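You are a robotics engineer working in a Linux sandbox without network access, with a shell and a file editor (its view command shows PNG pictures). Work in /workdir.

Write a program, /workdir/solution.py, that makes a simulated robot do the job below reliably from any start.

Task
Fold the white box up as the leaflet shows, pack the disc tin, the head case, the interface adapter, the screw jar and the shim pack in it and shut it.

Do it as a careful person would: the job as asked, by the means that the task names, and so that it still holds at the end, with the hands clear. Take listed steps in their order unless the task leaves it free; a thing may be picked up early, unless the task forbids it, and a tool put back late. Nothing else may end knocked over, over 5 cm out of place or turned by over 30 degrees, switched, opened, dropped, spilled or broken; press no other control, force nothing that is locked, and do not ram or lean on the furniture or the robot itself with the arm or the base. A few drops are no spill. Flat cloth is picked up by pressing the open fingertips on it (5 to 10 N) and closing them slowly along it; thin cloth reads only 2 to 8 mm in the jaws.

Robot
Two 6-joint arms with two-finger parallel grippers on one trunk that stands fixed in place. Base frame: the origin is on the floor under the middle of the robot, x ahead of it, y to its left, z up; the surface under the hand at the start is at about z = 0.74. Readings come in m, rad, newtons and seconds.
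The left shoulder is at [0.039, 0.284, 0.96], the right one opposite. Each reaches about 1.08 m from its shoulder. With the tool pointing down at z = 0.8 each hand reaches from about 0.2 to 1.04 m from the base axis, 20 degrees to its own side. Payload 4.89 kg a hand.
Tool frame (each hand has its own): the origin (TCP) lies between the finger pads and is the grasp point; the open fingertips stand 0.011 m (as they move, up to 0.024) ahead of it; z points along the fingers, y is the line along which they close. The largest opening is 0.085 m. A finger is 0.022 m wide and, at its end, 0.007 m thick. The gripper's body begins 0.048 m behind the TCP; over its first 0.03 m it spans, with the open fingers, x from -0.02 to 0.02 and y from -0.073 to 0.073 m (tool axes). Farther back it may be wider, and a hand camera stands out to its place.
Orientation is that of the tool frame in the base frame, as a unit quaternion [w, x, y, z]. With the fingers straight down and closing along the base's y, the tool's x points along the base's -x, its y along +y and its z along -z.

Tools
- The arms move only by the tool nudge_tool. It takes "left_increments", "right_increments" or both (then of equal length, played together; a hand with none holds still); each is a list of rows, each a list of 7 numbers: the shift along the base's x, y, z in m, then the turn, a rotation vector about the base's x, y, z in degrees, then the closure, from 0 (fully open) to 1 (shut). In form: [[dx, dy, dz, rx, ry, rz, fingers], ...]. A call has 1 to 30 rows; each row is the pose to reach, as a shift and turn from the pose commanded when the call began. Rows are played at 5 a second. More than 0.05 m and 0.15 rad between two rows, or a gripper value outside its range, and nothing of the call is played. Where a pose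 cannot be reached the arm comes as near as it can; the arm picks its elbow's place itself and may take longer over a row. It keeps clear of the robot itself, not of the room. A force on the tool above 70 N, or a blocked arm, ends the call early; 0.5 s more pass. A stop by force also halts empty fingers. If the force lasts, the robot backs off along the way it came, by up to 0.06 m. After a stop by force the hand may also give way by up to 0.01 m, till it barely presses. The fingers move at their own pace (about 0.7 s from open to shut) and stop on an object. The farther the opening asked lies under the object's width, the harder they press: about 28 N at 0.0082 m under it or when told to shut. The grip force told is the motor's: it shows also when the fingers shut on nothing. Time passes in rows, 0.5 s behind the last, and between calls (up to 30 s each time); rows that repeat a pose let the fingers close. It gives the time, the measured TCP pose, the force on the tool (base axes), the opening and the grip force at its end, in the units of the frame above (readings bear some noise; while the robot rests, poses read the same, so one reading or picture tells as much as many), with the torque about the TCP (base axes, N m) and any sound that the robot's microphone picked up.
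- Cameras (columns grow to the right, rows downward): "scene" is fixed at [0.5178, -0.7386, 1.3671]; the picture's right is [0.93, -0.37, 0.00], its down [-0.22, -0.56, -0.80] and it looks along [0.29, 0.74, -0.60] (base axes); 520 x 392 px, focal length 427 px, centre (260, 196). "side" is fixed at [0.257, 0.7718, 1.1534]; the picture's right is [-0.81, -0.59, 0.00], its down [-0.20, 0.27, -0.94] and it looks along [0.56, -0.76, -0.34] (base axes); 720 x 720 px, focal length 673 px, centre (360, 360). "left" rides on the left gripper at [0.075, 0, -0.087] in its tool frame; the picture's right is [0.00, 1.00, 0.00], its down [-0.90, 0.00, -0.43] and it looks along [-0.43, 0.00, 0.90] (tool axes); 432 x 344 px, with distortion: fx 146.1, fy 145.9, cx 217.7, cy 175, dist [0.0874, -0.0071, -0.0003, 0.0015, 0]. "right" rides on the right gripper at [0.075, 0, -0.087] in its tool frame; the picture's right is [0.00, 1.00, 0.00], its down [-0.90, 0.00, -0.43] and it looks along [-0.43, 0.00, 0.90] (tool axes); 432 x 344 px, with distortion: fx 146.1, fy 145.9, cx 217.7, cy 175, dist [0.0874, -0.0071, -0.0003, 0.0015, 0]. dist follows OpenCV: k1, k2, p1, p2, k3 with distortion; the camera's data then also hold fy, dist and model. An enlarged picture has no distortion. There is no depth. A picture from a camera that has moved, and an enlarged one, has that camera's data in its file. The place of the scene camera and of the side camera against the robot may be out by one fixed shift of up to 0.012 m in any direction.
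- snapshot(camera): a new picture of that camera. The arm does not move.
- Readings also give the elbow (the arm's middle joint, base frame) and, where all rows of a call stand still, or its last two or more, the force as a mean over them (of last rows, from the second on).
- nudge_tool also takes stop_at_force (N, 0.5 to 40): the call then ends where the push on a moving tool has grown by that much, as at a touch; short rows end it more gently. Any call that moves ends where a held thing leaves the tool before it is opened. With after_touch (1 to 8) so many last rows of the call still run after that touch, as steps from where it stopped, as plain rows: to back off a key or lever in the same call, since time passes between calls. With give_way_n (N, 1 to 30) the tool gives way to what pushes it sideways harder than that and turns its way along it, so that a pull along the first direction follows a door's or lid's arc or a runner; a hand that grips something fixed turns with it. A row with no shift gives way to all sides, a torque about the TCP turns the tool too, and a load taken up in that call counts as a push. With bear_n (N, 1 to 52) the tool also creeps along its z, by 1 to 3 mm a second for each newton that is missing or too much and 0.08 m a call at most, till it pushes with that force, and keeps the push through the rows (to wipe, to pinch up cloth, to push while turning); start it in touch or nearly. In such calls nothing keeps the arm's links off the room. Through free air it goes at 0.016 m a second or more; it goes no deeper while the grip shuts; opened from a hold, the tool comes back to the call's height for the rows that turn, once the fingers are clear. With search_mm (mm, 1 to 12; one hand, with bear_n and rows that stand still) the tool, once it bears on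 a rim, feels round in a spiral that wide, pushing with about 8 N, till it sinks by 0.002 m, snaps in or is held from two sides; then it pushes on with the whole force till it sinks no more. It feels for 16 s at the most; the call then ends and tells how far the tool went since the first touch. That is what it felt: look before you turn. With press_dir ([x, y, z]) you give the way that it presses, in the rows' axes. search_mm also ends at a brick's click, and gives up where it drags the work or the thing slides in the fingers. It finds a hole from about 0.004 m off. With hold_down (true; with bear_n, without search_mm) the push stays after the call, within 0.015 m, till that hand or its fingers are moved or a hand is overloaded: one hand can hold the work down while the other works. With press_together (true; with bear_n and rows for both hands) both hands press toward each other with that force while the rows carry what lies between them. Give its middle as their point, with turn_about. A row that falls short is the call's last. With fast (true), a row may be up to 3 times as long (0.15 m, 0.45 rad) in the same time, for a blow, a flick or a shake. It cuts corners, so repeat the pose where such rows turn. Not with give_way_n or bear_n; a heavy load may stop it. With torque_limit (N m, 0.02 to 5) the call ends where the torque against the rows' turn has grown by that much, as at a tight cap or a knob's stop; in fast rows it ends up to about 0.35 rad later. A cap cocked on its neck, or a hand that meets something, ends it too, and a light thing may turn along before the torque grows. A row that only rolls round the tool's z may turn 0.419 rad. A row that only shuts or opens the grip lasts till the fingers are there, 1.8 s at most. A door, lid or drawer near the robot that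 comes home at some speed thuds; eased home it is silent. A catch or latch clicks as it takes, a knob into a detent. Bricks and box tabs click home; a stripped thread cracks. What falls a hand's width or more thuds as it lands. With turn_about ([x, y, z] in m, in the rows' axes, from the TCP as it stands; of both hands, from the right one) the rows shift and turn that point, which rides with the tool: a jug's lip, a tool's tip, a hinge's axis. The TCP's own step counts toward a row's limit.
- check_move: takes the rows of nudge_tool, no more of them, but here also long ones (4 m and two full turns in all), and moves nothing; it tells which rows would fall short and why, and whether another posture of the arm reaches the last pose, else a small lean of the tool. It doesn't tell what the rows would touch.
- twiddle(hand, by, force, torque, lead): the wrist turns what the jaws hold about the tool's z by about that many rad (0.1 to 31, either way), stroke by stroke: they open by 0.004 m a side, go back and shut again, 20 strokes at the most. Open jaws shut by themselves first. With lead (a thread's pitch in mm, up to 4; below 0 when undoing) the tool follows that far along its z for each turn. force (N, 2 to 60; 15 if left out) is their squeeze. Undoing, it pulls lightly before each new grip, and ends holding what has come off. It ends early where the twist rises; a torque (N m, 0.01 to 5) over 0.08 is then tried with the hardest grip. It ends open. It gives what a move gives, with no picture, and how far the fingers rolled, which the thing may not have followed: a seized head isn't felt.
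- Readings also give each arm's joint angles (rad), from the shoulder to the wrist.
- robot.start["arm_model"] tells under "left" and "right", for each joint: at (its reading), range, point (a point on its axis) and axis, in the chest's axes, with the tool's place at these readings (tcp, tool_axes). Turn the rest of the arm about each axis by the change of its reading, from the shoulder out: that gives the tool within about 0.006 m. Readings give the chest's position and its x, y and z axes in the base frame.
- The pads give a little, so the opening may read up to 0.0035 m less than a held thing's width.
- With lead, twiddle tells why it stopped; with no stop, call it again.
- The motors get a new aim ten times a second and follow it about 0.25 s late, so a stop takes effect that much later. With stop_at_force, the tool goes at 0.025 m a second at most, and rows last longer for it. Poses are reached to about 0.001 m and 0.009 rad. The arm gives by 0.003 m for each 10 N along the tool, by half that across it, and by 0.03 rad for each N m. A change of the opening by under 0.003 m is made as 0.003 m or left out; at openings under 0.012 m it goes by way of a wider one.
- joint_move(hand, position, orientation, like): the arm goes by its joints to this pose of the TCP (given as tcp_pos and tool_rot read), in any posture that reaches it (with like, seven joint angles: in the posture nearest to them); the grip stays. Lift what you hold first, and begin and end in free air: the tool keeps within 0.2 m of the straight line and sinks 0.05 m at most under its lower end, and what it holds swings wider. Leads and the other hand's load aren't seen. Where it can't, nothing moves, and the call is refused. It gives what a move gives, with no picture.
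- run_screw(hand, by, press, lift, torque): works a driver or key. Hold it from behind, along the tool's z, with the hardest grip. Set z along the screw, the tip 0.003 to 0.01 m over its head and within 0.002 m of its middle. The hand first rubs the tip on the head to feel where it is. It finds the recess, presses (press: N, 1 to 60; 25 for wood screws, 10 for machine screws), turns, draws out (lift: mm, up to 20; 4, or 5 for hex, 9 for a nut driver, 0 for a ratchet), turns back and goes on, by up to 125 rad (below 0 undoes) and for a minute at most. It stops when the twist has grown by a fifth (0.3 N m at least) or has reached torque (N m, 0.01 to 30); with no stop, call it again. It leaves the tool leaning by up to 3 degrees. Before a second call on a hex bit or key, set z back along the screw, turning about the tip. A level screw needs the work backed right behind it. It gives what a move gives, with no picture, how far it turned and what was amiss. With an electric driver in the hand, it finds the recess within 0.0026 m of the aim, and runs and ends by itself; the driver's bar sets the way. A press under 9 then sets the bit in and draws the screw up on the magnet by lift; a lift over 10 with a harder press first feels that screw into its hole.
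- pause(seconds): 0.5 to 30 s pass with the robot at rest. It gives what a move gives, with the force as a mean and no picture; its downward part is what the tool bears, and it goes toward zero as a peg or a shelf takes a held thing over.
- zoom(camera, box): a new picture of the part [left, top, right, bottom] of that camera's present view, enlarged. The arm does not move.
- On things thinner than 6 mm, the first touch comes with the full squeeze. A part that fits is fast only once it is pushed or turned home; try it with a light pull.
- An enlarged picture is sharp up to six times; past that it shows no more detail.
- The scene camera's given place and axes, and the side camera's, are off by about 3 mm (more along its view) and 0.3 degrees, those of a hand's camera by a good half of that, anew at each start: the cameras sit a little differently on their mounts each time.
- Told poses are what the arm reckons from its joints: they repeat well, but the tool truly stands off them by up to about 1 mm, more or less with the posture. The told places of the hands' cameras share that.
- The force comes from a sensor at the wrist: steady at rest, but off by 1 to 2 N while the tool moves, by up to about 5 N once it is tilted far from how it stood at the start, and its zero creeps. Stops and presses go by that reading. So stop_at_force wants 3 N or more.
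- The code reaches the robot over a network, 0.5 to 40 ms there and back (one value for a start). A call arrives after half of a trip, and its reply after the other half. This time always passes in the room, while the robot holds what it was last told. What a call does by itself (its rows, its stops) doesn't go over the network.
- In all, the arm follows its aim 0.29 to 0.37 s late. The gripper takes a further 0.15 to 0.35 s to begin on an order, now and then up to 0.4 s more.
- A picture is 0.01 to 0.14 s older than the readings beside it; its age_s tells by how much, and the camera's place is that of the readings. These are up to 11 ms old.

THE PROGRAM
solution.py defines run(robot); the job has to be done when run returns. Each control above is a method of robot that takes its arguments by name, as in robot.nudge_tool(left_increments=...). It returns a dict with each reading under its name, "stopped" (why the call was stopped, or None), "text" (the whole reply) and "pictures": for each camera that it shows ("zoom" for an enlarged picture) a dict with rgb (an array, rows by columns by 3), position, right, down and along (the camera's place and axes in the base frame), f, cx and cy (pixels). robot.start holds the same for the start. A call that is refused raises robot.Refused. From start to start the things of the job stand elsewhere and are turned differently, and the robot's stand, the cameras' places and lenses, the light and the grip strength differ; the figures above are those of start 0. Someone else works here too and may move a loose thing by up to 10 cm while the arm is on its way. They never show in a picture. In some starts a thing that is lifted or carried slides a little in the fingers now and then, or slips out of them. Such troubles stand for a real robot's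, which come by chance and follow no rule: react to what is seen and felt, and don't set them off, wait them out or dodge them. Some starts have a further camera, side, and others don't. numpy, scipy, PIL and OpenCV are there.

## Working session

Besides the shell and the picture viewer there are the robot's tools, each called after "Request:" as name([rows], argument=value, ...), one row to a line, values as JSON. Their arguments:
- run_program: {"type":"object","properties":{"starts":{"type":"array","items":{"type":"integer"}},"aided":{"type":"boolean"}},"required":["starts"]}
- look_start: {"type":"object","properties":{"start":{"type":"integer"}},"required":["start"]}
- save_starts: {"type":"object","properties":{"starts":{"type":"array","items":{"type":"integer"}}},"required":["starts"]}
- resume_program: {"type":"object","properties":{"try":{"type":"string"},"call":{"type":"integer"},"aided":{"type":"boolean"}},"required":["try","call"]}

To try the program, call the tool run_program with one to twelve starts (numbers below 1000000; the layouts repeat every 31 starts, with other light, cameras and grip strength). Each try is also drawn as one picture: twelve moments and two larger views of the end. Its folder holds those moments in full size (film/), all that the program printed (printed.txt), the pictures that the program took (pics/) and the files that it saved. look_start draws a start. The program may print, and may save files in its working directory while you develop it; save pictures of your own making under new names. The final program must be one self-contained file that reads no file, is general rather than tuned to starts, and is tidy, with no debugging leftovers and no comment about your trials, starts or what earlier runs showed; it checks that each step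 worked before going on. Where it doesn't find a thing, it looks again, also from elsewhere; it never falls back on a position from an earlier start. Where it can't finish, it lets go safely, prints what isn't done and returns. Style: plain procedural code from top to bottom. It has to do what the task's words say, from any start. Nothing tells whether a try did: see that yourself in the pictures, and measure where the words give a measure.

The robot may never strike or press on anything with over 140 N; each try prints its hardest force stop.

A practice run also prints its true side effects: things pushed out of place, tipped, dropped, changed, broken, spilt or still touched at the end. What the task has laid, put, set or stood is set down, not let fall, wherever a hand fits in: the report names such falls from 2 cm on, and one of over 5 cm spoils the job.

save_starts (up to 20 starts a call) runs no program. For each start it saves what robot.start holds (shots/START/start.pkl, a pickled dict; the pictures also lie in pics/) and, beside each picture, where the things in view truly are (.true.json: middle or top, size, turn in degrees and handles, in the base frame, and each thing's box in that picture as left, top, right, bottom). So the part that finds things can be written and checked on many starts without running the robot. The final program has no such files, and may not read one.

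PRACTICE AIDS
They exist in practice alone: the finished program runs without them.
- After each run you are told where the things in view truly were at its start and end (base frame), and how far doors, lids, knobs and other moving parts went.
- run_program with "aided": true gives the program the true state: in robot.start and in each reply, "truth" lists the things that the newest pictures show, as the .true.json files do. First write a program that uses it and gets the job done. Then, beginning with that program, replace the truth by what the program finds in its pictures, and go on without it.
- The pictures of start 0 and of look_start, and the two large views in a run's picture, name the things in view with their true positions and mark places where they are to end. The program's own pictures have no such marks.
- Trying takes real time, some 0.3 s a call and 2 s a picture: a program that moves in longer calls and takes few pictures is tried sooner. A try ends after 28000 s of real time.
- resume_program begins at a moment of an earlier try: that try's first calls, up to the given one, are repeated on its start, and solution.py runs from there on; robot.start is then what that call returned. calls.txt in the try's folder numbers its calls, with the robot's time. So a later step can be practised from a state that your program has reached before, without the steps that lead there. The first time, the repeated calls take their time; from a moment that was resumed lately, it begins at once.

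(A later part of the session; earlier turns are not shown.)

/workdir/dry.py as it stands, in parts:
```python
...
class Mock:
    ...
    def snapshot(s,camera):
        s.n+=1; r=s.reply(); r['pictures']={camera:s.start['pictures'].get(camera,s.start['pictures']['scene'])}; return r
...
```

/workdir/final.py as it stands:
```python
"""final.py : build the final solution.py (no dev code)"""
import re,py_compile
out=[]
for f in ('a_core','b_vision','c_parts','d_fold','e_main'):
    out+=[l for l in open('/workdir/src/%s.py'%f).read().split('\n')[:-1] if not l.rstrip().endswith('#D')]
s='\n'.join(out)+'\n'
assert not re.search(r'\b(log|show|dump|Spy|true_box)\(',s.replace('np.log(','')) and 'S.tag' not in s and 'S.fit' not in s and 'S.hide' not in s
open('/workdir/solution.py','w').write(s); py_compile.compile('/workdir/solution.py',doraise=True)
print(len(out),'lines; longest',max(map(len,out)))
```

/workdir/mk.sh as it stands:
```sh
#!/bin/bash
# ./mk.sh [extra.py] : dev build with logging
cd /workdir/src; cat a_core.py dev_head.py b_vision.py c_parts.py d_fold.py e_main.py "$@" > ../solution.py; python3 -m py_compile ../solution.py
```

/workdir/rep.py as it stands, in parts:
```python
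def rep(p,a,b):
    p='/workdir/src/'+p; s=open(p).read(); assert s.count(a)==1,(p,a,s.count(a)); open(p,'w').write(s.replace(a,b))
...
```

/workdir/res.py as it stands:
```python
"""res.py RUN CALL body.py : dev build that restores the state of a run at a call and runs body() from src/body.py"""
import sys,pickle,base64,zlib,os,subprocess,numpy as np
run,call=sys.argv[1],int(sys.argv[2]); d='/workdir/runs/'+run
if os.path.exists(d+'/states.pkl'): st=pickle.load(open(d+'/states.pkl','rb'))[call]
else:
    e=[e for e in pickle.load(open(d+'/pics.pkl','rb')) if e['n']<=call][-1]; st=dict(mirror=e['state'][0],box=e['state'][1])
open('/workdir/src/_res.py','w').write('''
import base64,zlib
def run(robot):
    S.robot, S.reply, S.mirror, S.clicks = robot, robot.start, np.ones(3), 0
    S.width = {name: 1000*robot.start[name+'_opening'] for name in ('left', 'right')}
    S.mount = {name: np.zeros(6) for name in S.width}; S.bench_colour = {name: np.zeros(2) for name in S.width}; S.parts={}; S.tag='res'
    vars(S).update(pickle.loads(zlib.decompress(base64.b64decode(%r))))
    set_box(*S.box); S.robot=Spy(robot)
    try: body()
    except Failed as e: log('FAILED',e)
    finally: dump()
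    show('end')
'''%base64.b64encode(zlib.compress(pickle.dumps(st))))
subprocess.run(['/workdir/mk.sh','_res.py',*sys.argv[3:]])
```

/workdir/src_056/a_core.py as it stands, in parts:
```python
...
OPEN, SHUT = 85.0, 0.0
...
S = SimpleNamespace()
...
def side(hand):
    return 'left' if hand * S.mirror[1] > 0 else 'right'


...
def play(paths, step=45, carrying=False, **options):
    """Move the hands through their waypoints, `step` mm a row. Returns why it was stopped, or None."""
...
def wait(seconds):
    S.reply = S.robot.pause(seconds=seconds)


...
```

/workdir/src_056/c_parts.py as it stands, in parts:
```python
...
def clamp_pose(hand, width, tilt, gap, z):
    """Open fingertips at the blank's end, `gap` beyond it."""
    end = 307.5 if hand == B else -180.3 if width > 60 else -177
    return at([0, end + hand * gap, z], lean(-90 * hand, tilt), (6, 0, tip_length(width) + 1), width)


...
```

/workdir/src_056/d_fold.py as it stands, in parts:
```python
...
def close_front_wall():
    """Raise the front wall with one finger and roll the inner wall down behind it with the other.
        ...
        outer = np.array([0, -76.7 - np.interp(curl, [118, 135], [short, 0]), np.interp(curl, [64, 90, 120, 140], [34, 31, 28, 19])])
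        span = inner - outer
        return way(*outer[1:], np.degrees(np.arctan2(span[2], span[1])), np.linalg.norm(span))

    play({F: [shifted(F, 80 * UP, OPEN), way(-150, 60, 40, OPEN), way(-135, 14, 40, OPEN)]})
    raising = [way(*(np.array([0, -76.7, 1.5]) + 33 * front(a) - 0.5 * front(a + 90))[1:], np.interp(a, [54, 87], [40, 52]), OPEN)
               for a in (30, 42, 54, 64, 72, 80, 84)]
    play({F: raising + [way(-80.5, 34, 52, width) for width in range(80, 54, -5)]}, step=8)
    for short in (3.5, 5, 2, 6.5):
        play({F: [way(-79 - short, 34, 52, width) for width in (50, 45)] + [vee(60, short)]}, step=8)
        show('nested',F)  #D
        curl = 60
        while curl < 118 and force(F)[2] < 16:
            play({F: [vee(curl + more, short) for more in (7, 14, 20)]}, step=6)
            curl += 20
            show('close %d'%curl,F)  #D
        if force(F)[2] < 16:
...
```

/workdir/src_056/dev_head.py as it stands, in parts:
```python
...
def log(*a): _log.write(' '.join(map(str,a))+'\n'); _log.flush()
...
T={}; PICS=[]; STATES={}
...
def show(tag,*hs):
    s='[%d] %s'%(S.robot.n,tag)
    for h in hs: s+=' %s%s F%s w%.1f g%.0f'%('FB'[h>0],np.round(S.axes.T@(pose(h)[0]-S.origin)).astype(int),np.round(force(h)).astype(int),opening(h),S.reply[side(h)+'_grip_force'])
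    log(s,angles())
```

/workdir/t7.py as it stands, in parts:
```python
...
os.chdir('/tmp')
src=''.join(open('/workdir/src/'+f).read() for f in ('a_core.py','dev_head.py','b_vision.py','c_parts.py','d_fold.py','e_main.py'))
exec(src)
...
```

View /workdir/runs/056_start28/film.png

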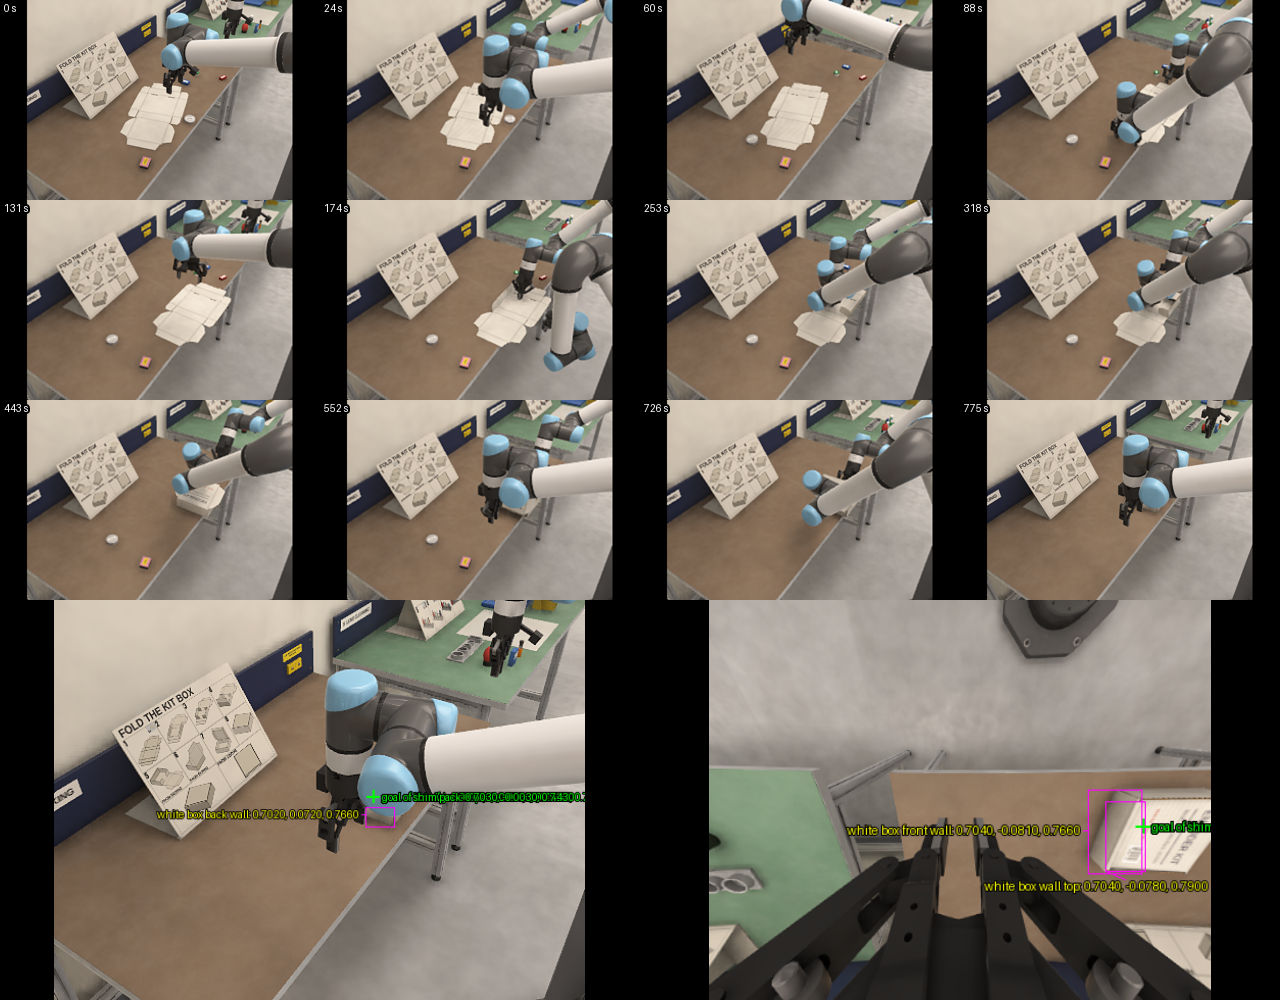

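```bash
cd /workdir && sed -n 1,200p runs/056_start33/log.txt | grep -v "found" | cut -c1-200 | head -24; echo; for s in 32 31 28; do grep -E "creased|let go|nested|close |covered" runs/056_start$s/log.txt | cut -c1-170; echo; done
```

```text
survey [813.7 -31.5  11.2] [814. -32.  11.] [  0.  580.6]
[26] gripped screw jar F[-212 -145   30] F[ 1  1 -1] w31.5 g32 [814 -32  11] t0 
  # 30 ["stopped in row 6 (right hand): the force on the tool changed by as much as was asked; the commanded pose now lies on the row's line, as far along as the tool got"]
[30] lowered 0.3 F[-103 -290   30] F[1 1 0] w31.5 g31 [814 -32  11] t0 
[38] gripped interface adapter F[-128 -196   30] F[1 0 0] w32.0 g32 [814 -32  11] t0 
  # 42 ["stopped in row 6 (right hand): the force on the tool changed by as much as was asked; the commanded pose now lies on the row's line, as far along as the tool got"]
[42] lowered 0.1 F[-133 -377   30] F[1 0 0] w32.0 g32 [814 -32  11] t0 
survey [814.  -31.7  11.2] [814. -32.  11.] [  0.  580.6]
clamp {-1: (85.0, 0), 1: (85.0, 0)}
  # 70 ["stopped in row 9 (right hand): the force on the tool changed by as much as was asked; the commanded pose now lies on the row's line, as far along as the tool got"]
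[72] down 0.0 -0.2 F[   0 -192   12] F[ 0 -1  1] w85.1 g0 B[  0 318  11] F[0 1 1] w85.1 g0 [814 -31  11] t0 
[74] clamped 3 F[  -1 -191   12] F[ 2 -9  0] w85.1 g0 B[  0 318  11] F[ 0 10 -1] w85.1 g0 [814 -31  11] t0 
[75] carried F[   0 -191   11] F[  2 -17  -1] w85.1 g0 B[  0 319  12] F[-1 17  0] w85.1 g0 [638   0   0] t0 
  # 77 ['heard: thud']
survey [642.7  -2.1   0.3] [643.  -3.   0.] [  0.  580.1]
clamp {-1: (85.0, 0), 1: (85.0, 0)}
  # 103 ["stopped in row 10 (right hand): the force on the tool changed by as much as was asked; the commanded pose now lies on the row's line, as far along as the tool got"]
[105] down -0.2 -0.2 F[   0 -192   11] F[ 1 -2  0] w85.1 g0 B[  0 318  11] F[0 2 0] w85.1 g0 [643  -2   0] t0 
[107] clamped 3 F[   0 -191   12] F[  1 -11   0] w85.1 g0 B[  0 319  12] F[-1 11 -1] w85.1 g1 [643  -1   1] t0 
[108] carried F[   1 -191   12] F[  2 -17   0] w85.1 g0 B[  0 318  11] F[-2 17  0] w85.1 g0 [639   0   0] t0 
survey [638.2  -0.1  -0.3] [639.  -1.   0.] [  0.  579.9]
[159] calibrated [639.1  -0.6  -0. ] [ 0.7 -0.5 -0.9  0.2  0.2 -0.4] [-2.2 -0.1 -1.2  0.1 -0.8 -0.9] 0.23 [639  -1   0] t0 
[162] seesaw F[-105    2   15] F[2 2 0] w0.0 g26 [635  -1   0] t18 
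[167] held F[ 11 -38  28] F[-2  2 21] w0.0 g23 [635   0   1] t0 RiSi 32

[192] covered F[-88 -94  62] F[-2  0  3] w3.2 g38 [639   1   1] t0 FrWa 60,InWa 4,WaTo 46
[196] creased -1.7 F[-87 -92  33] F[-4 -3  8] w2.8 g36 [640   1   1] t0 FrWa 12,InWa 7,WaTo 128
[197] let go F[-142 -100   61] F[-3 -1  3] w30.0 g0 [639   1   1] t0 FrWa 32,WaTo 128
[200] nested F[  1 -82  65] F[ 1 -5  3] w43.3 g1 [640   1   1] t0 FrWa 86,WaTo 66
[201] close 80 F[  0 -75  62] F[ 2 -3  3] w40.0 g1 [640   1   1] t0 FrWa 88,InWa 3,WaTo 83
[202] close 100 F[  0 -73  61] F[-3 -3 12] w35.6 g3 [640   1   1] t0 FrWa 87,InWa 5,WaTo 94
[203] close 120 F[  0 -68  65] F[-11  -6  36] w35.6 g15 [640   1   1] t0 FrWa 87,InWa 8,WaTo 92
[205] nested F[  0 -83  65] F[ 2 -4  0] w44.4 g1 [640   1   1] t0 FrWa 82,WaTo 72
[206] close 80 F[  0 -76  63] F[-1 -2  3] w40.5 g0 [640   1   1] t0 FrWa 86,InWa 4,WaTo 83
[207] close 100 F[  0 -72  59] F[0 2 6] w37.2 g3 [640   1   1] t0 FrWa 87,InWa 8,WaTo 96
[208] close 120 F[  0 -68  62] F[-3  1 22] w35.6 g5 [640   1   1] t0 FrWa 87,InWa 16,WaTo 93
[210] nested F[  0 -83  64] F[ 1 -5 -2] w42.4 g2 [640   1   1] t0 FrWa 85,InWa 7,WaTo 68
[211] close 80 F[  0 -75  63] F[ 2 -3  3] w38.4 g1 [640   1   1] t0 FrWa 90,InWa 10,WaTo 74
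[212] close 100 F[  0 -73  57] F[1 0 2] w33.6 g0 [640   1   1] t0 FrWa 89,InWa 11,WaTo 96
[213] close 120 F[  0 -67  55] F[-1 -3  6] w32.1 g3 [640   1   1] t0 FrWa 90,InWa 23,WaTo 98
[214] close 129 F[  1 -67  52] F[ 0 -6  9] w32.1 g4 [640   1   1] t0 FrWa 90,InWa 28,WaTo 98
[215] close 140 F[  0 -63  42] F[ 1 -7  8] w32.3 g5 [640   1   1] t0 FrWa 90,InWa 42,WaTo 99

[197] covered F[-87 -94  62] F[ 1 -3  4] w3.2 g30 [637   1   1] t0 FrWa 58,InWa 5,WaTo 47
[201] creased -0.9 F[-87 -91  34] F[ 3 -1  6] w2.8 g29 [637   1   1] t0 FrWa 12,InWa 19,WaTo 117
[202] let go F[-144 -101   61] F[ 0 -3  2] w30.0 g0 [637   1   1] t0 FrWa 29,InWa 8,WaTo 117
[205] nested F[  0 -83  64] F[ 2 -1  2] w42.8 g1 [637   1   1] t0 FrWa 82,InWa 8,WaTo 63
[206] close 80 F[  0 -75  62] F[2 0 3] w40.0 g1 [637   1   1] t0 FrWa 85,InWa 12,WaTo 76
[207] close 100 F[  0 -72  58] F[2 2 4] w34.9 g2 [637   1   1] t0 FrWa 84,InWa 16,WaTo 93
[208] close 120 F[  0 -68  58] F[-1  0 14] w32.3 g3 [637   1   1] t0 FrWa 85,InWa 33,WaTo 88
[209] close 129 F[  0 -66  45] F[1 0 4] w32.1 g1 [637   1   1] t0 FrWa 88,InWa 40,WaTo 98
[210] close 140 F[  0 -63  43] F[0 0 5] w32.3 g2 [637   1   1] t0 FrWa 88,InWa 43,WaTo 98

[191] covered F[-88 -94  63] F[-1 -1  1] w3.2 g23 [638   0   1] t0 FrWa 60,InWa 4,WaTo 46
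[195] creased -1.6 F[-87 -92  34] F[-1 -4  4] w3.2 g22 [639   0   1] t0 FrWa 14,InWa 8,WaTo 127
[196] let go F[-143  -99   60] F[-1 -1  0] w30.0 g0 [639   0   1] t0 FrWa 31,WaTo 127
[199] nested F[  0 -82  64] F[ 1 -1  2] w42.8 g1 [639   0   1] t0 FrWa 85,WaTo 67
[200] close 80 F[  0 -76  62] F[ 1 -1  2] w40.0 g0 [639   0   1] t0 FrWa 86,InWa 4,WaTo 85
[201] close 100 F[  0 -73  62] F[-2  0 11] w35.2 g3 [639   0   1] t0 FrWa 86,InWa 6,WaTo 95
[202] close 120 F[  0 -67  64] F[-8 -3 34] w37.2 g12 [639   0   1] t0 FrWa 86,InWa 14,WaTo 90
[204] nested F[  0 -83  65] F[-1 -2  0] w44.0 g1 [639   0   1] t0 FrWa 81,InWa 3,WaTo 70
[205] close 80 F[  0 -76  63] F[1 0 4] w40.4 g1 [639   0   1] t0 FrWa 86,InWa 6,WaTo 82
[206] close 100 F[  0 -72  59] F[0 1 7] w37.2 g2 [639   0   1] t0 FrWa 86,InWa 10,WaTo 95
[207] close 120 F[  0 -67  60] F[-3  2 20] w36.4 g5 [639   0   1] t0 FrWa 86,InWa 24,WaTo 90
[209] nested F[  0 -83  64] F[ 0 -3 -2] w42.8 g2 [639   0   1] t0 FrWa 85,InWa 10,WaTo 67
[210] close 80 F[  0 -76  63] F[ 1 -1  2] w38.4 g0 [639   0   1] t0 FrWa 90,InWa 13,WaTo 72
[211] close 100 F[  0 -71  57] F[1 0 2] w33.6 g1 [639   0   1] t0 FrWa 90,InWa 15,WaTo 94
[212] close 120 F[  0 -68  55] F[-1 -3  6] w30.8 g4 [639   0   1] t0 FrWa 89,InWa 26,WaTo 98
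[213] close 129 F[  0 -67  51] F[ 1 -4  9] w31.2 g5 [639   0   1] t0 FrWa 90,InWa 32,WaTo 98
[214] close 140 F[  1 -63  43] F[ 0 -8  9] w32.0 g6 [639   0   1] t0 FrWa 90,InWa 42,WaTo 98
```

```bash
cd /workdir && grep -n -B3 -A12 "in box disc tin None" runs/056_start29/log.txt | cut -c1-200; echo; grep -n -B5 -A8 "in box head case None" runs/056_start21/log.txt | cut -c1-200
```

```text
119-  # 349 ['stopped in row 11 (left hand): the held thing left the tool; the commanded pose is now the measured one']
120-[350] lowered 12.4 B[163 289  40] F[-1  0 -3] w0.0 g18 [695  -2   0] t0 BaWa 51,LeLiWi 41,Li 50,LiFl 97,RiLiWi 39
121-[358] relocated [695.3  -1.4   0.2] 91 [695  -2   0] t0 BaWa 51?,LeLiWi 41?,Li 50,LiFl 97,RiLiWi 39
122:   in box disc tin None [0.826, 0.323, 0.748] -3.0
123-   found disc tin [825.5 323.2   0. ] [0.826, 0.323, 0.748] -3.0
124-   found disc tin [826.1 323.9   0. ] [0.826, 0.323, 0.748] -3.0
125-   found disc tin [824.9 323.7   0. ] [0.826, 0.323, 0.748] -3.0
126-[388] gripped disc tin B[127 326  28] F[-1  1 -2] w52.9 g35 [695  -2   0] t0 BaWa 51,LeLiWi 41,Li 50,LiFl 97,RiLiWi 39
127-  # 393 ["stopped in row 4 (left hand): the force on the tool changed by as much as was asked; the commanded pose now lies on the row's line, as far along as the tool got"]
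128-[393] lowered 7.2 B[-36 -28  35] F[ 0 -1 -2] w52.4 g34 [695  -2   0] t0 BaWa 51,LeLiWi 41?,Li 50?,LiFl 97?,RiLiWi 39?
129-[401] relocated [695.6  -1.1   0.2] 89 [695  -2   0] t0 BaWa 51?,LeLiWi 41?,Li 50,LiFl 97,RiLiWi 39
130-   in box disc tin [659.2 -23.8   0. ] [0.66, -0.025, 0.751] 96.0
131-   found head case [886.4 333.4 103. ] [0.885, 0.333, 0.749] -77.0
132-[409] gripped head case B[188 333  29] F[-1  1 -2] w48.1 g35 [695  -2   0] t0 BaWa 51,LeLiWi 41,Li 50,LiFl 97,RiLiWi 39
133-  # 413 ["stopped in row 6 (left hand): the force on the tool changed by as much as was asked; the commanded pose now lies on the row's line, as far along as the tool got"]
134-[413] lowered 3.5 B[ 38 -35  32] F[ 0 -1 -1] w48.1 g35 [695  -2   0] t0 BaWa 51,LeLiWi 41?,Li 50?,LiFl 97?,RiLiWi 39?

126-   found head case [845.4 360.7  91.4] [0.845, 0.36, 0.749] 90.0
127-[379] gripped head case B[186 368  28] F[0 0 1] w48.3 g42 [646  -2  -1] t0 BaWa 51,LeLiWi 40?,Li 50,LiFl 98,RiLiWi 39
128-  # 381 ['stopped in row 8 (left hand): the held thing left the tool; the commanded pose is now the measured one']
129-[382] lowered 14.4 B[191 310  43] F[1 0 4] w0.0 g34 [646  -2  -1] t0 BaWa 51,LeLiWi 40,Li 50,LiFl 98,RiLiWi 39
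130-[390] relocated [646.9  -2.6  -1.2] 90 [646  -2  -1] t0 BaWa 51?,LeLiWi 40?,Li 50,LiFl 98,RiLiWi 39
131:   in box head case None [0.836, 0.351, 0.749] 105.0
132-   found head case [835.  350.5 104. ] [0.836, 0.351, 0.749] 105.0
133-   found head case [835.9 351.4 104.7] [0.836, 0.351, 0.749] 105.0
134-   found head case [836.1 351.5 104.7] [0.836, 0.351, 0.749] 105.0
135-[420] gripped head case B[176 357  29] F[ 1 -1  0] w48.1 g42 [646  -2  -1] t0 BaWa 51,LeLiWi 40?,Li 50,LiFl 98,RiLiWi 39
136-  # 424 ["stopped in row 6 (left hand): the force on the tool changed by as much as was asked; the commanded pose now lies on the row's line, as far along as the tool got"]
137-[424] lowered 3.6 B[ 38 -35  32] F[0 0 2] w48.1 g43 [646  -2  -1] t0 BaWa 51,LeLiWi 40?,Li 50?,LiFl 98?,RiLiWi 39?
138-[432] relocated [646.9  -3.   -1.2] 90 [646  -2  -1] t0 BaWa 51?,LeLiWi 40?,Li 50,LiFl 98,RiLiWi 39
139-   in box head case [684.2 -33.8 178.8] [0.685, -0.033, 0.752] 179.0
```

```bash
cd /workdir && sed -n 72,80p runs/056_start33/calls.txt; ls runs/056_start33/film; cat > src/x1.py <<'E'
def body():
    clamp={F:(OPEN,0),B:(OPEN,0)}
    show('start',F,B)
    play({hand: [clamp_pose(hand, *clamp[hand], 10, z) for z in (2, 90)] for hand in (F, B)}, step=30)
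    show('lifted',F,B)
    for c in ('scene','left','right'): S.robot.snapshot(camera=c)
    log(T['white box'])
    wait(2)
    S.robot.snapshot(camera='scene')
    show('waited',F,B); log(T['white box'])
E
python3 res.py 056_start33 75 x1.py
```

```text
72 77.2 s nudge_tool
73 78.0 s nudge_tool
74 78.9 s nudge_tool
75 82.6 s nudge_tool
76 84.1 s nudge_tool
77 88.2 s nudge_tool
78 89.2 s pause
79 89.2 s snapshot
80 89.2 s zoom
00_0s.png
01_35s.png
02_60s.png
03_94s.png
04_139s.png
05_175s.png
06_258s.png
07_327s.png
08_457s.png
09_629s.png
10_699s.png
11_792s.png
```

Request:
resume_program(try="056_start33", call=75, aided=true)

```text
start 33: the program ran to its end; ended at 87 s after 6 calls; force stops 0; side effects: kit box inner is still touched; kit box flap is still touched; picture: runs/057_start33/film.png
truly, at the start (base frame, m): white box middle [0.814, -0.032, 0.741], turned 11.0 degrees; disc tin middle [0.944, 0.458, 0.748], turned -34.0 degrees; white box inside top [0.814, -0.03, 0.743], turned 11.0 degrees; head case middle [0.847, 0.373, 0.749], turned -40.0 degrees; interface adapter middle [0.727, -0.248, 0.748], turned -129.0 degrees; screw jar middle [0.638, -0.214, 0.75], turned 103.0 degrees; shim pack middle [0.687, -0.37, 0.748], turned 154.0 degrees; white box left lid wing middle [0.676, 0.144, 0.741], turned to 0.0 degrees (shut 90.0, open 0.0); white box left front ear middle [0.726, -0.154, 0.741], turned to -0.0 degrees (shut 90.0, open 0.0); white box lid flap middle [0.758, 0.25, 0.741], turned to 0.0 degrees (shut 90.0, open 0.0); white box lid middle [0.775, 0.161, 0.741], turned to 0.0 degrees (shut 90.0, open 0.0); white box left back ear middle [0.686, 0.045, 0.741], turned to 0.0 degrees (shut 90.0, open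 0.0); white box inner wall middle [0.844, -0.184, 0.741], turned to 0.0 degrees (shut 90.0, open 0.0); white box wall top middle [0.839, -0.157, 0.741], turned to -0.0 degrees (shut 90.0, open 0.0); white box left side middle [0.705, -0.053, 0.741], turned to 0.0 degrees (shut 90.0, open 0.0); white box front wall middle [0.834, -0.131, 0.741], turned to -0.0 degrees (shut 90.0, open 0.0)
truly, at the end (base frame, m): white box middle [0.639, 0.0, 0.813], turned -1.0 degrees; disc tin middle [0.944, 0.458, 0.748], turned -34.0 degrees; white box inside top [0.639, 0.002, 0.815], turned -1.0 degrees; head case middle [0.847, 0.373, 0.749], turned -40.0 degrees; interface adapter middle [0.757, -0.427, 0.748], turned -180.0 degrees; screw jar middle [0.772, -0.336, 0.75], turned 83.0 degrees; shim pack middle [0.687, -0.37, 0.748], turned 154.0 degrees; white box lid flap middle [0.641, 0.286, 0.83], turned to 0.2 degrees (shut 90.0, open 0.0); white box inner wall middle [0.637, -0.154, 0.829], turned to 0.7 degrees (shut 90.0, open 0.0); white box wall top middle [0.637, -0.127, 0.825], turned to 1.0 degrees (shut 90.0, open 0.0); white box front wall middle [0.638, -0.1, 0.821], turned to 2.9 degrees (shut 90.0, open 0.0); white box lid middle [0.64, 0.196, 0.819], turned to 5.5 degrees (shut 90.0, open 0.0); white box right front ear middle [0.748, -0.103, 0.821], turned to 0.0 degrees (shut 90.0, open 0.0); white box left front ear middle [0.527, -0.101, 0.819], turned to 0.0 degrees (shut 90.0, open 0.0); white box left lid wing middle [0.54, 0.2, 0.818], turned to 0.0 degrees (shut 90.0, open 0.0); white box right lid wing middle [0.741, 0.198, 0.82], turned to -0.0 degrees (shut 90.0, open 0.0)
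truly, parts that move: white box left lid wing turns from 90 (shut) to 0 (open) degrees: 0 at the start, 0 to 0 on the way, 0 at the end; white box left front ear turns from 90 (shut) to 0 (open) degrees: -0 at the start, -0 to -0 on the way, 0 at the end; white box lid flap turns from 90 (shut) to 0 (open) degrees: 0 at the start, 0 to 0.2 on the way, 0.2 at the end; white box lid turns from 90 (shut) to 0 (open) degrees: 0 at the start, 0 to 5.5 on the way, 5.5 at the end; white box left back ear turns from 90 (shut) to 0 (open) degrees: 0 at the start, 0 to 0 on the way, 0 at the end; white box inner wall turns from 90 (shut) to 0 (open) degrees: 0 at the start, 0 to 0.7 on the way, 0.7 at the end; white box wall top turns from 90 (shut) to 0 (open) degrees: -0 at the start, -0 to 1 on the way, 1 at the end; white box left side turns from 90 (shut) to 0 (open) degrees: 0 at the start, 0 to 0 on the way, 0 at the end
```

```bash
cd /workdir && cat runs/057_start33/log.txt | cut -c1-250; ls runs/057_start33/pics; grep -hE "\] (down|clamped|carried)" runs/05[36]_*/log.txt | cut -c1-120 | paste - - - | awk '{print}' | sed -E 's/w85.[0-9] g[0-9]+//g; s/ t0//g; s/\[[0-9]+\] //g; s/ +/ /g' | cut -c1-260
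```

```text
[0] start F[   0 -191   11] F[  2 -17  -1] w85.1 g0 B[  0 319  13] F[-1 17  0] w85.1 g0 [638   0   0] t0 
[1] lifted F[  -1 -191  102] F[ 0 -1 -1] w85.1 g0 B[  1 318 101] F[ 0  2 -1] w85.1 g0 [638   0  -1] t4 FrWa 3,Li 6
{'name': 'white box', 'centre': [0.638, 0.0, 0.813], 'size': [0.173, 0.153, 0.003], 'yaw': -1.0, 'tilt': 4, 'foot_top_z': [0.806, 0.821], 'n': 4}
[6] waited F[  -1 -191  102] F[ 1 -1 -1] w85.1 g0 B[  1 318 101] F[ 0  1 -1] w85.1 g0 [639   0  -1] t4 FrWa 3,Li 6
{'name': 'white box', 'centre': [0.639, 0.0, 0.813], 'size': [0.173, 0.153, 0.003], 'yaw': -1.0, 'tilt': 4, 'foot_top_z': [0.806, 0.821], 'n': 6}
[6] end [639   0  -1] t4 FrWa 3,Li 6
092_scene.json
092_scene.png
093_left.json
093_left.png
094_right.json
094_right.png
096_scene.json
096_scene.png
down -1.0 -0.1 F[ 0 -193 10] F[0 0 1] B[ 1 319 11] F[1 1 2] [815 -89 33] 	clamped 4 F[ 0 -192 12] F[ 1 -4 0] B[ -1 318 11] F[1 5 2] [816 -90 33] 	carried F[ 0 -191 10] F[ 1 -10 0] B[ 0 319 11] F[-1 10 0] [639 0 0] 
down -0.6 0.5 F[ 0 -192 11] F[ 0 -3 1] B[ 0 319 12] F[-1 5 1] [ 819 -134 1] 	clamped 3 F[ 0 -191 12] F[ 0 -11 0] B[ 0 319 12] F[-1 11 2] [ 819 -133 1] 	carried F[ 1 -192 11] F[ 2 -21 1] B[ -1 319 12] F[-1 21 1] [638 0 0] 
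down -0.7 0.2 F[ 0 -191 11] F[ 0 -2 0] B[ 0 319 11] F[0 3 1] [643 0 0] 	clamped 4 F[ 1 -192 11] F[-1 -6 0] B[ 0 318 12] F[0 6 1] [644 -1 0] 	carried F[ 0 -192 11] F[ 0 -9 0] B[ -1 319 12] F[ 1 10 1] [638 0 0] 
down -0.4 1.1 F[ 0 -192 11] F[ 0 -1 0] B[ 0 316 13] F[1 1 1] [773 18 -37] 	clamped 3 F[ 0 -190 11] F[ 1 -9 0] B[ -1 317 15] F[-1 9 0] [774 19 -37] 	carried F[ 2 -192 13] F[ 2 -16 0] B[ -1 315 13] F[ 1 16 4] w84.8 g0 [639 -2 0] 
down -0.5 -0.5 F[ 0 -192 11] F[0 0 0] B[ 0 320 11] F[0 3 2] [803 -69 0] 	clamped 3 F[ 0 -192 11] F[ 0 -10 0] B[ 0 318 11] F[-1 10 2] [803 -70 0] 	carried F[ 1 -191 11] F[ 1 -18 0] B[ 0 318 11] F[ 1 17 1] [640 0 0] 
down -0.2 0.7 F[ 0 -192 11] F[0 0 0] w84.8 g0 B[ 0 319 12] F[0 1 1] [775 -29 -30] 	clamped 4 F[ 0 -191 11] F[-1 -5 0] w84.8 g0 B[ 0 319 13] F[1 5 0] [774 -29 -30] 	carried F[ 0 -192 12] F[-1 -7 0] w84.8 g0 B[ -1 318 12] F[1 7 0] [637 -1 0] 
down -0.1 -0.6 F[ 0 -192 11] F[ 0 0 -1] B[ 0 319 11] F[1 1 1] [828 -57 2] 	clamped 3 F[ 0 -191 12] F[-1 -8 -1] B[ 1 318 12] F[0 7 1] [829 -57 2] 	carried F[ 0 -191 11] F[ 0 -13 -1] B[ -1 318 11] F[ 1 13 1] [639 0 0] 
down 0.3 -0.3 F[ 0 -191 13] F[ 0 0 -1] B[ 0 319 12] F[0 0 0] [809 115 18] 	clamped 4 F[ 0 -192 12] F[ 1 -3 1] B[ 0 319 12] F[0 5 1] [809 114 18] 	carried F[ -1 -192 11] F[ 0 -8 1] B[ 0 319 11] F[ 0 10 0] [642 0 0] 
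down 0.7 -0.2 F[ 0 -192 12] F[0 0 0] B[ 0 319 11] F[0 1 2] [767 -60 -14] 	clamped 4 F[ 0 -192 13] F[ 0 -5 -1] B[ 1 319 11] F[0 4 1] [767 -60 -14] 	carried F[ 0 -192 12] F[ -1 -10 0] B[ 0 319 11] F[ 1 10 1] [637 0 0] 
down -0.3 -0.5 F[ 1 -192 12] F[ 0 -2 1] B[ 0 318 11] F[0 1 0] [798 4 -12] 	clamped 4 F[ 0 -191 12] F[-1 -7 2] B[ 0 318 11] F[-1 4 0] [798 4 -12] 	carried F[ 1 -191 11] F[ 0 -9 -1] B[ 0 318 12] F[0 7 0] [690 0 0] 
down -0.3 0.1 F[ 0 -192 11] F[1 0 0] B[ 0 318 11] F[-1 0 0] [820 6 10] 	clamped 3 F[ 1 -191 11] F[ 0 -6 1] B[ 0 318 12] F[0 6 0] [820 6 10] 	carried F[ -1 -192 11] F[ 0 -10 0] B[ 0 318 12] F[ 0 10 0] [689 -1 0] 
down -0.7 -0.1 F[ 0 -192 11] F[ 1 -1 0] B[ 1 319 11] F[0 1 0] [ 753 -113 -9] 	clamped 4 F[ 0 -192 11] F[-1 -5 3] B[ 0 318 12] F[1 5 0] [ 752 -113 -9] 	carried F[ 0 -191 11] F[-1 -9 2] B[ 0 318 12] F[1 8 0] [638 0 0] 
down 0.1 0.1 F[ 0 -192 12] F[ 0 -1 0] B[ 1 319 12] F[ 0 0 -1] w84.9 g0 [819 -87 19] 	clamped 3 F[ 0 -191 12] F[ 1 -6 1] B[ 0 318 12] F[0 6 0] w84.9 g0 [819 -87 19] 	carried F[ 0 -191 12] F[ 2 -14 0] B[ 1 318 12] F[ 0 13 0] [640 0 0] 
down -0.3 -0.1 F[ -1 -191 11] F[0 0 1] B[ 0 319 11] F[0 3 3] [ 816 -190 25] 	clamped 3 F[ 0 -191 12] F[ 1 -6 0] B[ 0 318 11] F[0 6 0] [ 817 -190 25] 	carried F[ 0 -191 12] F[ 2 -11 0] B[ 0 318 12] F[ 0 10 0] [689 0 0] 
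down 0.5 -0.1 F[ 1 -192 12] F[0 0 0] B[ 0 320 11] F[-1 2 2] [809 114 18] 	clamped 4 F[ 0 -192 12] F[ 0 -5 0] B[ 0 319 11] F[0 5 0] [809 114 18] 	carried F[ -1 -191 12] F[-1 -9 0] B[ 0 319 11] F[1 9 1] [639 0 0] 
down 0.1 0.1 F[ 0 -191 12] F[0 0 0] B[ 0 319 11] F[0 0 0] [842 -98 27] 	clamped 3 F[ 0 -191 12] F[ 0 -8 1] B[ 0 318 12] F[0 7 0] [842 -98 27] 	carried F[ -1 -191 11] F[ 1 -13 1] B[ 1 318 12] F[ 0 12 0] [689 0 0] 
down -0.8 -0.2 F[ 0 -192 11] F[ 0 -1 0] B[ -1 318 12] F[0 1 0] [765 -25 -16] 	clamped 3 F[ 0 -191 11] F[ 1 -10 2] B[ 0 319 12] F[-1 7 2] [765 -24 -16] 	carried F[ 1 -191 11] F[ 2 -17 3] B[ 0 318 11] F[ 0 14 0] [641 0 0] 
down -0.1 -0.1 F[ 0 -191 11] F[0 0 0] B[ 0 319 11] F[-1 2 3] [762 -58 -4] 	clamped 3 F[ 0 -191 12] F[ 0 -11 0] B[ 0 319 11] F[-1 10 2] [762 -59 -4] 	carried F[ 0 -192 11] F[ 1 -19 1] B[ 0 318 11] F[ 1 17 0] [639 0 0] 
down 0.0 -0.2 F[ 0 -192 12] F[ 0 -1 1] B[ 0 318 11] F[0 1 1] [814 -31 11] 	clamped 3 F[ -1 -191 12] F[ 2 -9 0] B[ 0 318 11] F[ 0 10 -1] [814 -31 11] 	carried F[ 0 -191 11] F[ 2 -17 -1] B[ 0 319 12] F[-1 17 0] [638 0 0] 
down -0.2 -0.2 F[ 0 -192 11] F[ 1 -2 0] B[ 0 318 11] F[0 2 0] [643 -2 0] 	clamped 3 F[ 0 -191 12] F[ 1 -11 0] B[ 0 319 12] F[-1 11 -1] [643 -1 1] 	carried F[ 1 -191 12] F[ 2 -17 0] B[ 0 318 11] F[-2 17 0] [639 0 0] 
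```

```bash
cd /workdir && python3 - <<'E'
from rep import *
rep('c_parts.py',"""    play({hand: [clamp_pose(hand, *clamp[hand], 10, z) for z in (2, 90)] for hand in (F, B)}, step=30)
""","""    for z in (1, 2, 90):
        play({hand: [clamp_pose(hand, *clamp[hand], 10, z)] for hand in (F, B)}, step=30)
        show('released',F,B)  #D
""")
rep('d_fold.py',"for short in (3.5, 5, 2, 6.5):","for short in (3.5, 5, 2, 3.5, 6.5, 2):")
E
cat > src/x1.py <<'E'
def body():
    S.hide=('back','lid')
    S.robot.snapshot(camera='scene')
    show('start',F,B)
    real=S.robot.nudge_tool
    def nudge(**kw):
        r=real(**kw)
        for c in ('scene',side(F)): S.robot.snapshot(camera=c)
        return r
    S.robot.nudge_tool=nudge
    close_front_wall()
E
python3 res.py 056_start32 197 x1.py
```

```text
(no output)
```

Request:
resume_program(try="056_start32", call=197, aided=true)

```text
start 32: the program ran to its end; ended at 347 s after 76 calls; force stops 0; side effects: kit box front is still touched; kit box inner is still touched; picture: runs/058_start32/film.png
truly, at the start (base frame, m): white box middle [0.762, -0.059, 0.741], turned -4.0 degrees; disc tin middle [0.851, 0.344, 0.748], turned -104.0 degrees; white box inside top [0.762, -0.057, 0.743], turned -4.0 degrees; head case middle [0.949, 0.269, 0.749], turned 97.0 degrees; interface adapter middle [0.648, -0.348, 0.748], turned -95.0 degrees; screw jar middle [0.916, -0.324, 0.75], turned 75.0 degrees; shim pack middle [0.614, -0.242, 0.748], turned 46.0 degrees; white box inner wall middle [0.752, -0.214, 0.741], turned to 0.0 degrees (shut 90.0, open 0.0); white box wall top middle [0.754, -0.187, 0.741], turned to -0.0 degrees (shut 90.0, open 0.0); white box left front ear middle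 [0.645, -0.154, 0.741], turned to -0.0 degrees (shut 90.0, open 0.0); white box front wall middle [0.755, -0.16, 0.741], turned to -0.0 degrees (shut 90.0, open 0.0); white box right front ear middle [0.866, -0.169, 0.741], turned to -0.0 degrees (shut 90.0, open 0.0); white box left side middle [0.652, -0.052, 0.741], turned to 0.0 degrees (shut 90.0, open 0.0); white box right side middle [0.873, -0.067, 0.741], turned to 0.0 degrees (shut 90.0, open 0.0)
truly, at the end (base frame, m): white box middle [0.64, 0.0, 0.744], turned 1.0 degrees; disc tin middle [0.851, 0.344, 0.748], turned -104.0 degrees; white box inside top [0.64, 0.001, 0.746], turned 1.0 degrees; head case middle [0.759, 0.388, 0.749], turned 90.0 degrees; interface adapter middle [0.648, -0.348, 0.748], turned -95.0 degrees; screw jar middle [0.916, -0.324, 0.75], turned 75.0 degrees; shim pack middle [0.759, -0.339, 0.748], turned 0.0 degrees; white box inner wall middle [0.641, -0.071, 0.771], turned to 104.4 degrees (shut 90.0, open 0.0); white box front wall middle [0.641, -0.077, 0.769], turned to 89.7 degrees (shut 90.0, open 0.0); white box wall top middle [0.641, -0.074, 0.794], turned to 75.9 degrees (shut 90.0, open 0.0); white box left front ear middle [0.584, -0.075, 0.77], turned to 89.6 degrees (shut 90.0, open 0.0); white box right front ear middle [0.699, -0.073, 0.769], turned to 89.6 degrees (shut 90.0, open 0.0); white box right back ear middle [0.699, 0.072, 0.768], turned to 92.9 degrees (shut 90.0, open 0.0); white box back wall middle [0.638, 0.1, 0.744], turned to -0.3 degrees (shut 90.0, open 0.0); white box left back ear middle [0.579, 0.07, 0.769], turned to 94.9 degrees (shut 90.0, open 0.0); white box left side middle [0.553, -0.002, 0.769], turned to 89.0 degrees (shut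 90.0, open 0.0)
truly, parts that move: white box inner wall turns from 90 (shut) to 0 (open) degrees: 0 at the start, -0.5 to 104.4 on the way, 104.4 at the end; white box wall top turns from 90 (shut) to 0 (open) degrees: -0 at the start, -0.4 to 128.4 on the way, 75.9 at the end; white box left front ear turns from 90 (shut) to 0 (open) degrees: -0 at the start, -5.4 to 148.3 on the way, 89.6 at the end; white box front wall turns from 90 (shut) to 0 (open) degrees: -0 at the start, -0 to 90.3 on the way, 89.7 at the end; white box right front ear turns from 90 (shut) to 0 (open) degrees: -0 at the start, -5 to 147.3 on the way, 89.6 at the end; white box left side turns from 90 (shut) to 0 (open) degrees: 0 at the start, 0 to 137.1 on the way, 89 at the end; white box right side turns from 90 (shut) to 0 (open) degrees: 0 at the start, 0 to 136.9 on the way, 89.8 at the end; white box lid flap turns from 90 (shut) to 0 (open) degrees: 0 at the start, 0 to 0.3 on the way, 0.3 at the end
```

```bash
cd /workdir && cut -c1-220 runs/058_start32/log.txt; ls runs/058_start32/pics | grep png | tr '\n' ' '
```

```text
[1] start F[-142 -100   61] F[-3 -1  3] w30.0 g0 B[22 46 29] F[-3  0 24] w0.0 g32 [639   1   1] t0 FrWa 32,LeFrEa 84,LeSi 70,RiFrEa 84,RiSi 77
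[10] nested F[  0 -82  64] F[ 1 -4  2] w42.4 g1 [640   1   1] t0 FrWa 86,LeFrEa 104,LeSi 70?,RiFrEa 98,RiSi 81,WaTo 66
[13] close 80 F[  0 -75  62] F[ 2 -2  4] w38.8 g1 [640   1   1] t0 FrWa 89,InWa 4,LeFrEa 112,LeSi 70?,RiFrEa 103,RiSi 86,WaTo 81
[16] close 100 F[  0 -73  61] F[-3 -4 11] w36.4 g3 [640   1   1] t0 FrWa 88,InWa 5,LeFrEa 109,LeSi 70?,RiFrEa 100,RiSi 91,WaTo 94
[19] close 120 F[  0 -67  65] F[-10  -3  34] w34.9 g11 [640   1   1] t0 FrWa 88,InWa 11,LeFrEa 108,LeSi 70?,RiFrEa 99,RiSi 90,WaTo 90
[25] nested F[  1 -83  65] F[ 1 -4  0] w44.0 g1 [640   1   1] t0 FrWa 82,LeFrEa 93,LeSi 70?,RiFrEa 93,RiSi 82,WaTo 71
[28] close 80 F[  0 -76  62] F[ 2 -1  3] w40.5 g1 [640   1   1] t0 FrWa 85,InWa 4,LeFrEa 100,LeSi 70?,RiFrEa 100,RiSi 87,WaTo 84
[31] close 100 F[  0 -73  60] F[ 1 -1  8] w36.8 g2 [640   1   1] t0 FrWa 85,InWa 10,LeFrEa 97,LeSi 70?,RiFrEa 97,RiSi 91,WaTo 95
[34] close 120 F[  0 -68  59] F[-4 -2 19] w35.6 g5 [640   1   1] t0 FrWa 86,InWa 28,LeFrEa 96,LeSi 70?,RiFrEa 96,RiSi 92,WaTo 88
[40] nested F[  1 -82  65] F[ 2 -6  0] w42.4 g2 [640   1   1] t0 FrWa 87,InWa 11,LeFrEa 96,LeSi 70?,RiFrEa 96,RiSi 83,WaTo 66
[43] close 80 F[ -1 -75  61] F[ 2 -2  3] w38.4 g1 [640   1   1] t0 FrWa 90,InWa 15,LeFrEa 101,LeSi 70?,RiFrEa 101,RiSi 86,WaTo 72
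[46] close 100 F[  0 -72  58] F[ 1 -2  3] w33.2 g0 [640   1   1] t0 FrWa 90,InWa 16,LeFrEa 94,LeSi 70?,RiFrEa 93,RiSi 89,WaTo 91
[49] close 120 F[  0 -67  54] F[-1 -2  5] w32.1 g2 [640   1   1] t0 FrWa 89,InWa 26,LeFrEa 91,LeSi 70?,RiFrEa 91,RiSi 90,WaTo 98
[52] close 129 F[  0 -67  51] F[ 1 -4  8] w32.3 g4 [640   1   1] t0 FrWa 89,InWa 30,LeFrEa 90,LeSi 70?,RiFrEa 90,RiSi 90,WaTo 98
[55] close 140 F[  0 -63  44] F[ 1 -6  8] w33.2 g5 [640   1   1] t0 FrWa 90,InWa 40,LeFrEa 90,LeSi 70?,RiFrEa 90,RiSi 90,WaTo 98
[58] low F[ -1 -62  27] F[ 1 -5  6] w32.8 g6 B[23 46 29] F[-2  0 24] w0.0 g32 [640   1   1] t0 FrWa 90,InWa 51,LeFrEa 90,LeSi 70?,RiFrEa 90,RiSi 90,WaTo 98
[76] pinched F[  0 -75  32] F[ 0  0 -1] w9.2 g26 [640   0   1] t0 FrWa 90,InWa 104,LeFrEa 90,LeSi 89,RiFrEa 90,RiSi 90?,WaTo 76
[76] end [640   0   1] t0 FrWa 90,InWa 104,LeFrEa 90,LeSi 89,RiFrEa 90,RiSi 90?,WaTo 76
231_scene.png 233_scene.png 234_right.png 236_scene.png 237_right.png 239_scene.png 240_right.png 242_scene.png 243_right.png 245_scene.png 246_right.png 248_scene.png 249_right.png 251_scene.png 252_right.png 254_scene.png 255_right.png 257_scene.png 258_right.png 260_scene.png 261_right.png 263_scene.png 264_right.png 266_scene.png 267_right.png 269_scene.png 270_right.png 272_scene.png 273_right.png 275_scene.png 276_right.png 278_scene.png 279_right.png 281_scene.png 282_right.png 284_scene.png 285_right.png 287_scene.png 288_right.png 290_scene.png 291_right.png 293_scene.png 294_right.png 296_scene.png 297_right.png 299_scene.png 300_right.png 302_scene.png 303_right.png 305_scene.png 306_right.png 
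```

```bash
cd /workdir; rm -f src/_res.py; for f in a_core b_vision c_parts d_fold e_main; do awk -v f=$f 'length>120 && !/#D$/ {print f":"NR": "$0}' src/$f.py; done
```

```text
a_core:200:         increments = {side(hand) + '_increments': [increment(base[hand], row) for row in rows[hand][:count]] for hand in rows}
b_vision:94:     weights = np.maximum(drop - 0.5 * drop.max(1, keepdims=True), 0) * (abs(np.arange(drop.shape[1]) - best[:, None]) < 9)
b_vision:110: LID_EDGES = [((122, 180), (122, 242)), ((116, 247.6), (88, 258.6)), ((75.5, 272), (66.7, 303)), ((60, 307.5), (3, 307.5))]
b_vision:196:         colours = np.concatenate([sample(view, MAP[30:110, 40:-40]).reshape(-1, 3) for view in views if view.side == name])
b_vision:265:     part('screw jar', [(32, 32, 21), (32, 8, 32)], 17, lambda r, b: (r < -0.35) & (b < 0.05) & (b > r), (-47, 26), 25, 0),
b_vision:270:     part('head case', [(48, 36, 18), (48, 18, 36)], 15, lambda r, b: (r > 0.08) & (b > 0.13) & (b > 0.55 * r), (38, -30), 15, 0),
c_parts:110:                 options.append((0.1 * off + abs(tilt - 10) + 3 * skew + 25 * awkward - 2 * min(gap, 12), len(options), grasp))
c_parts:178:     points = [(start, grasp.azimuth), ((start + route[0]) / 2, (grasp.azimuth + azimuth) / 2)] + [(P, azimuth) for P in route]
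d_fold:203:     P = np.array([-65 - out, -76.7, 1.5]) + 48 * front(wall) + 6.8 * front(wall + curl - min(13, curl / 6)) + reach * along
d_fold:227:     play({F: strip_path((0, 0), (50, 0)) + strip_path((50, 0, 26), (92, 0, 26), (70, 0, 26), (56, 0, COVER), width=13)}, step=12)
d_fold:252:         outer = np.array([0, -76.7 - np.interp(curl, [118, 135], [short, 0]), np.interp(curl, [64, 90, 120, 140], [34, 31, 28, 19])])
d_fold:257:     raising = [way(*(np.array([0, -76.7, 1.5]) + 33 * front(a) - 0.5 * front(a + 90))[1:], np.interp(a, [54, 87], [40, 52]), OPEN)
d_fold:443:         return at(on_lid(*LID_REST, 98 + lift, 0, sx * 82.2) + 31 * along, orient(-back(LID_REST[1]), -sx * along), width=width)
```

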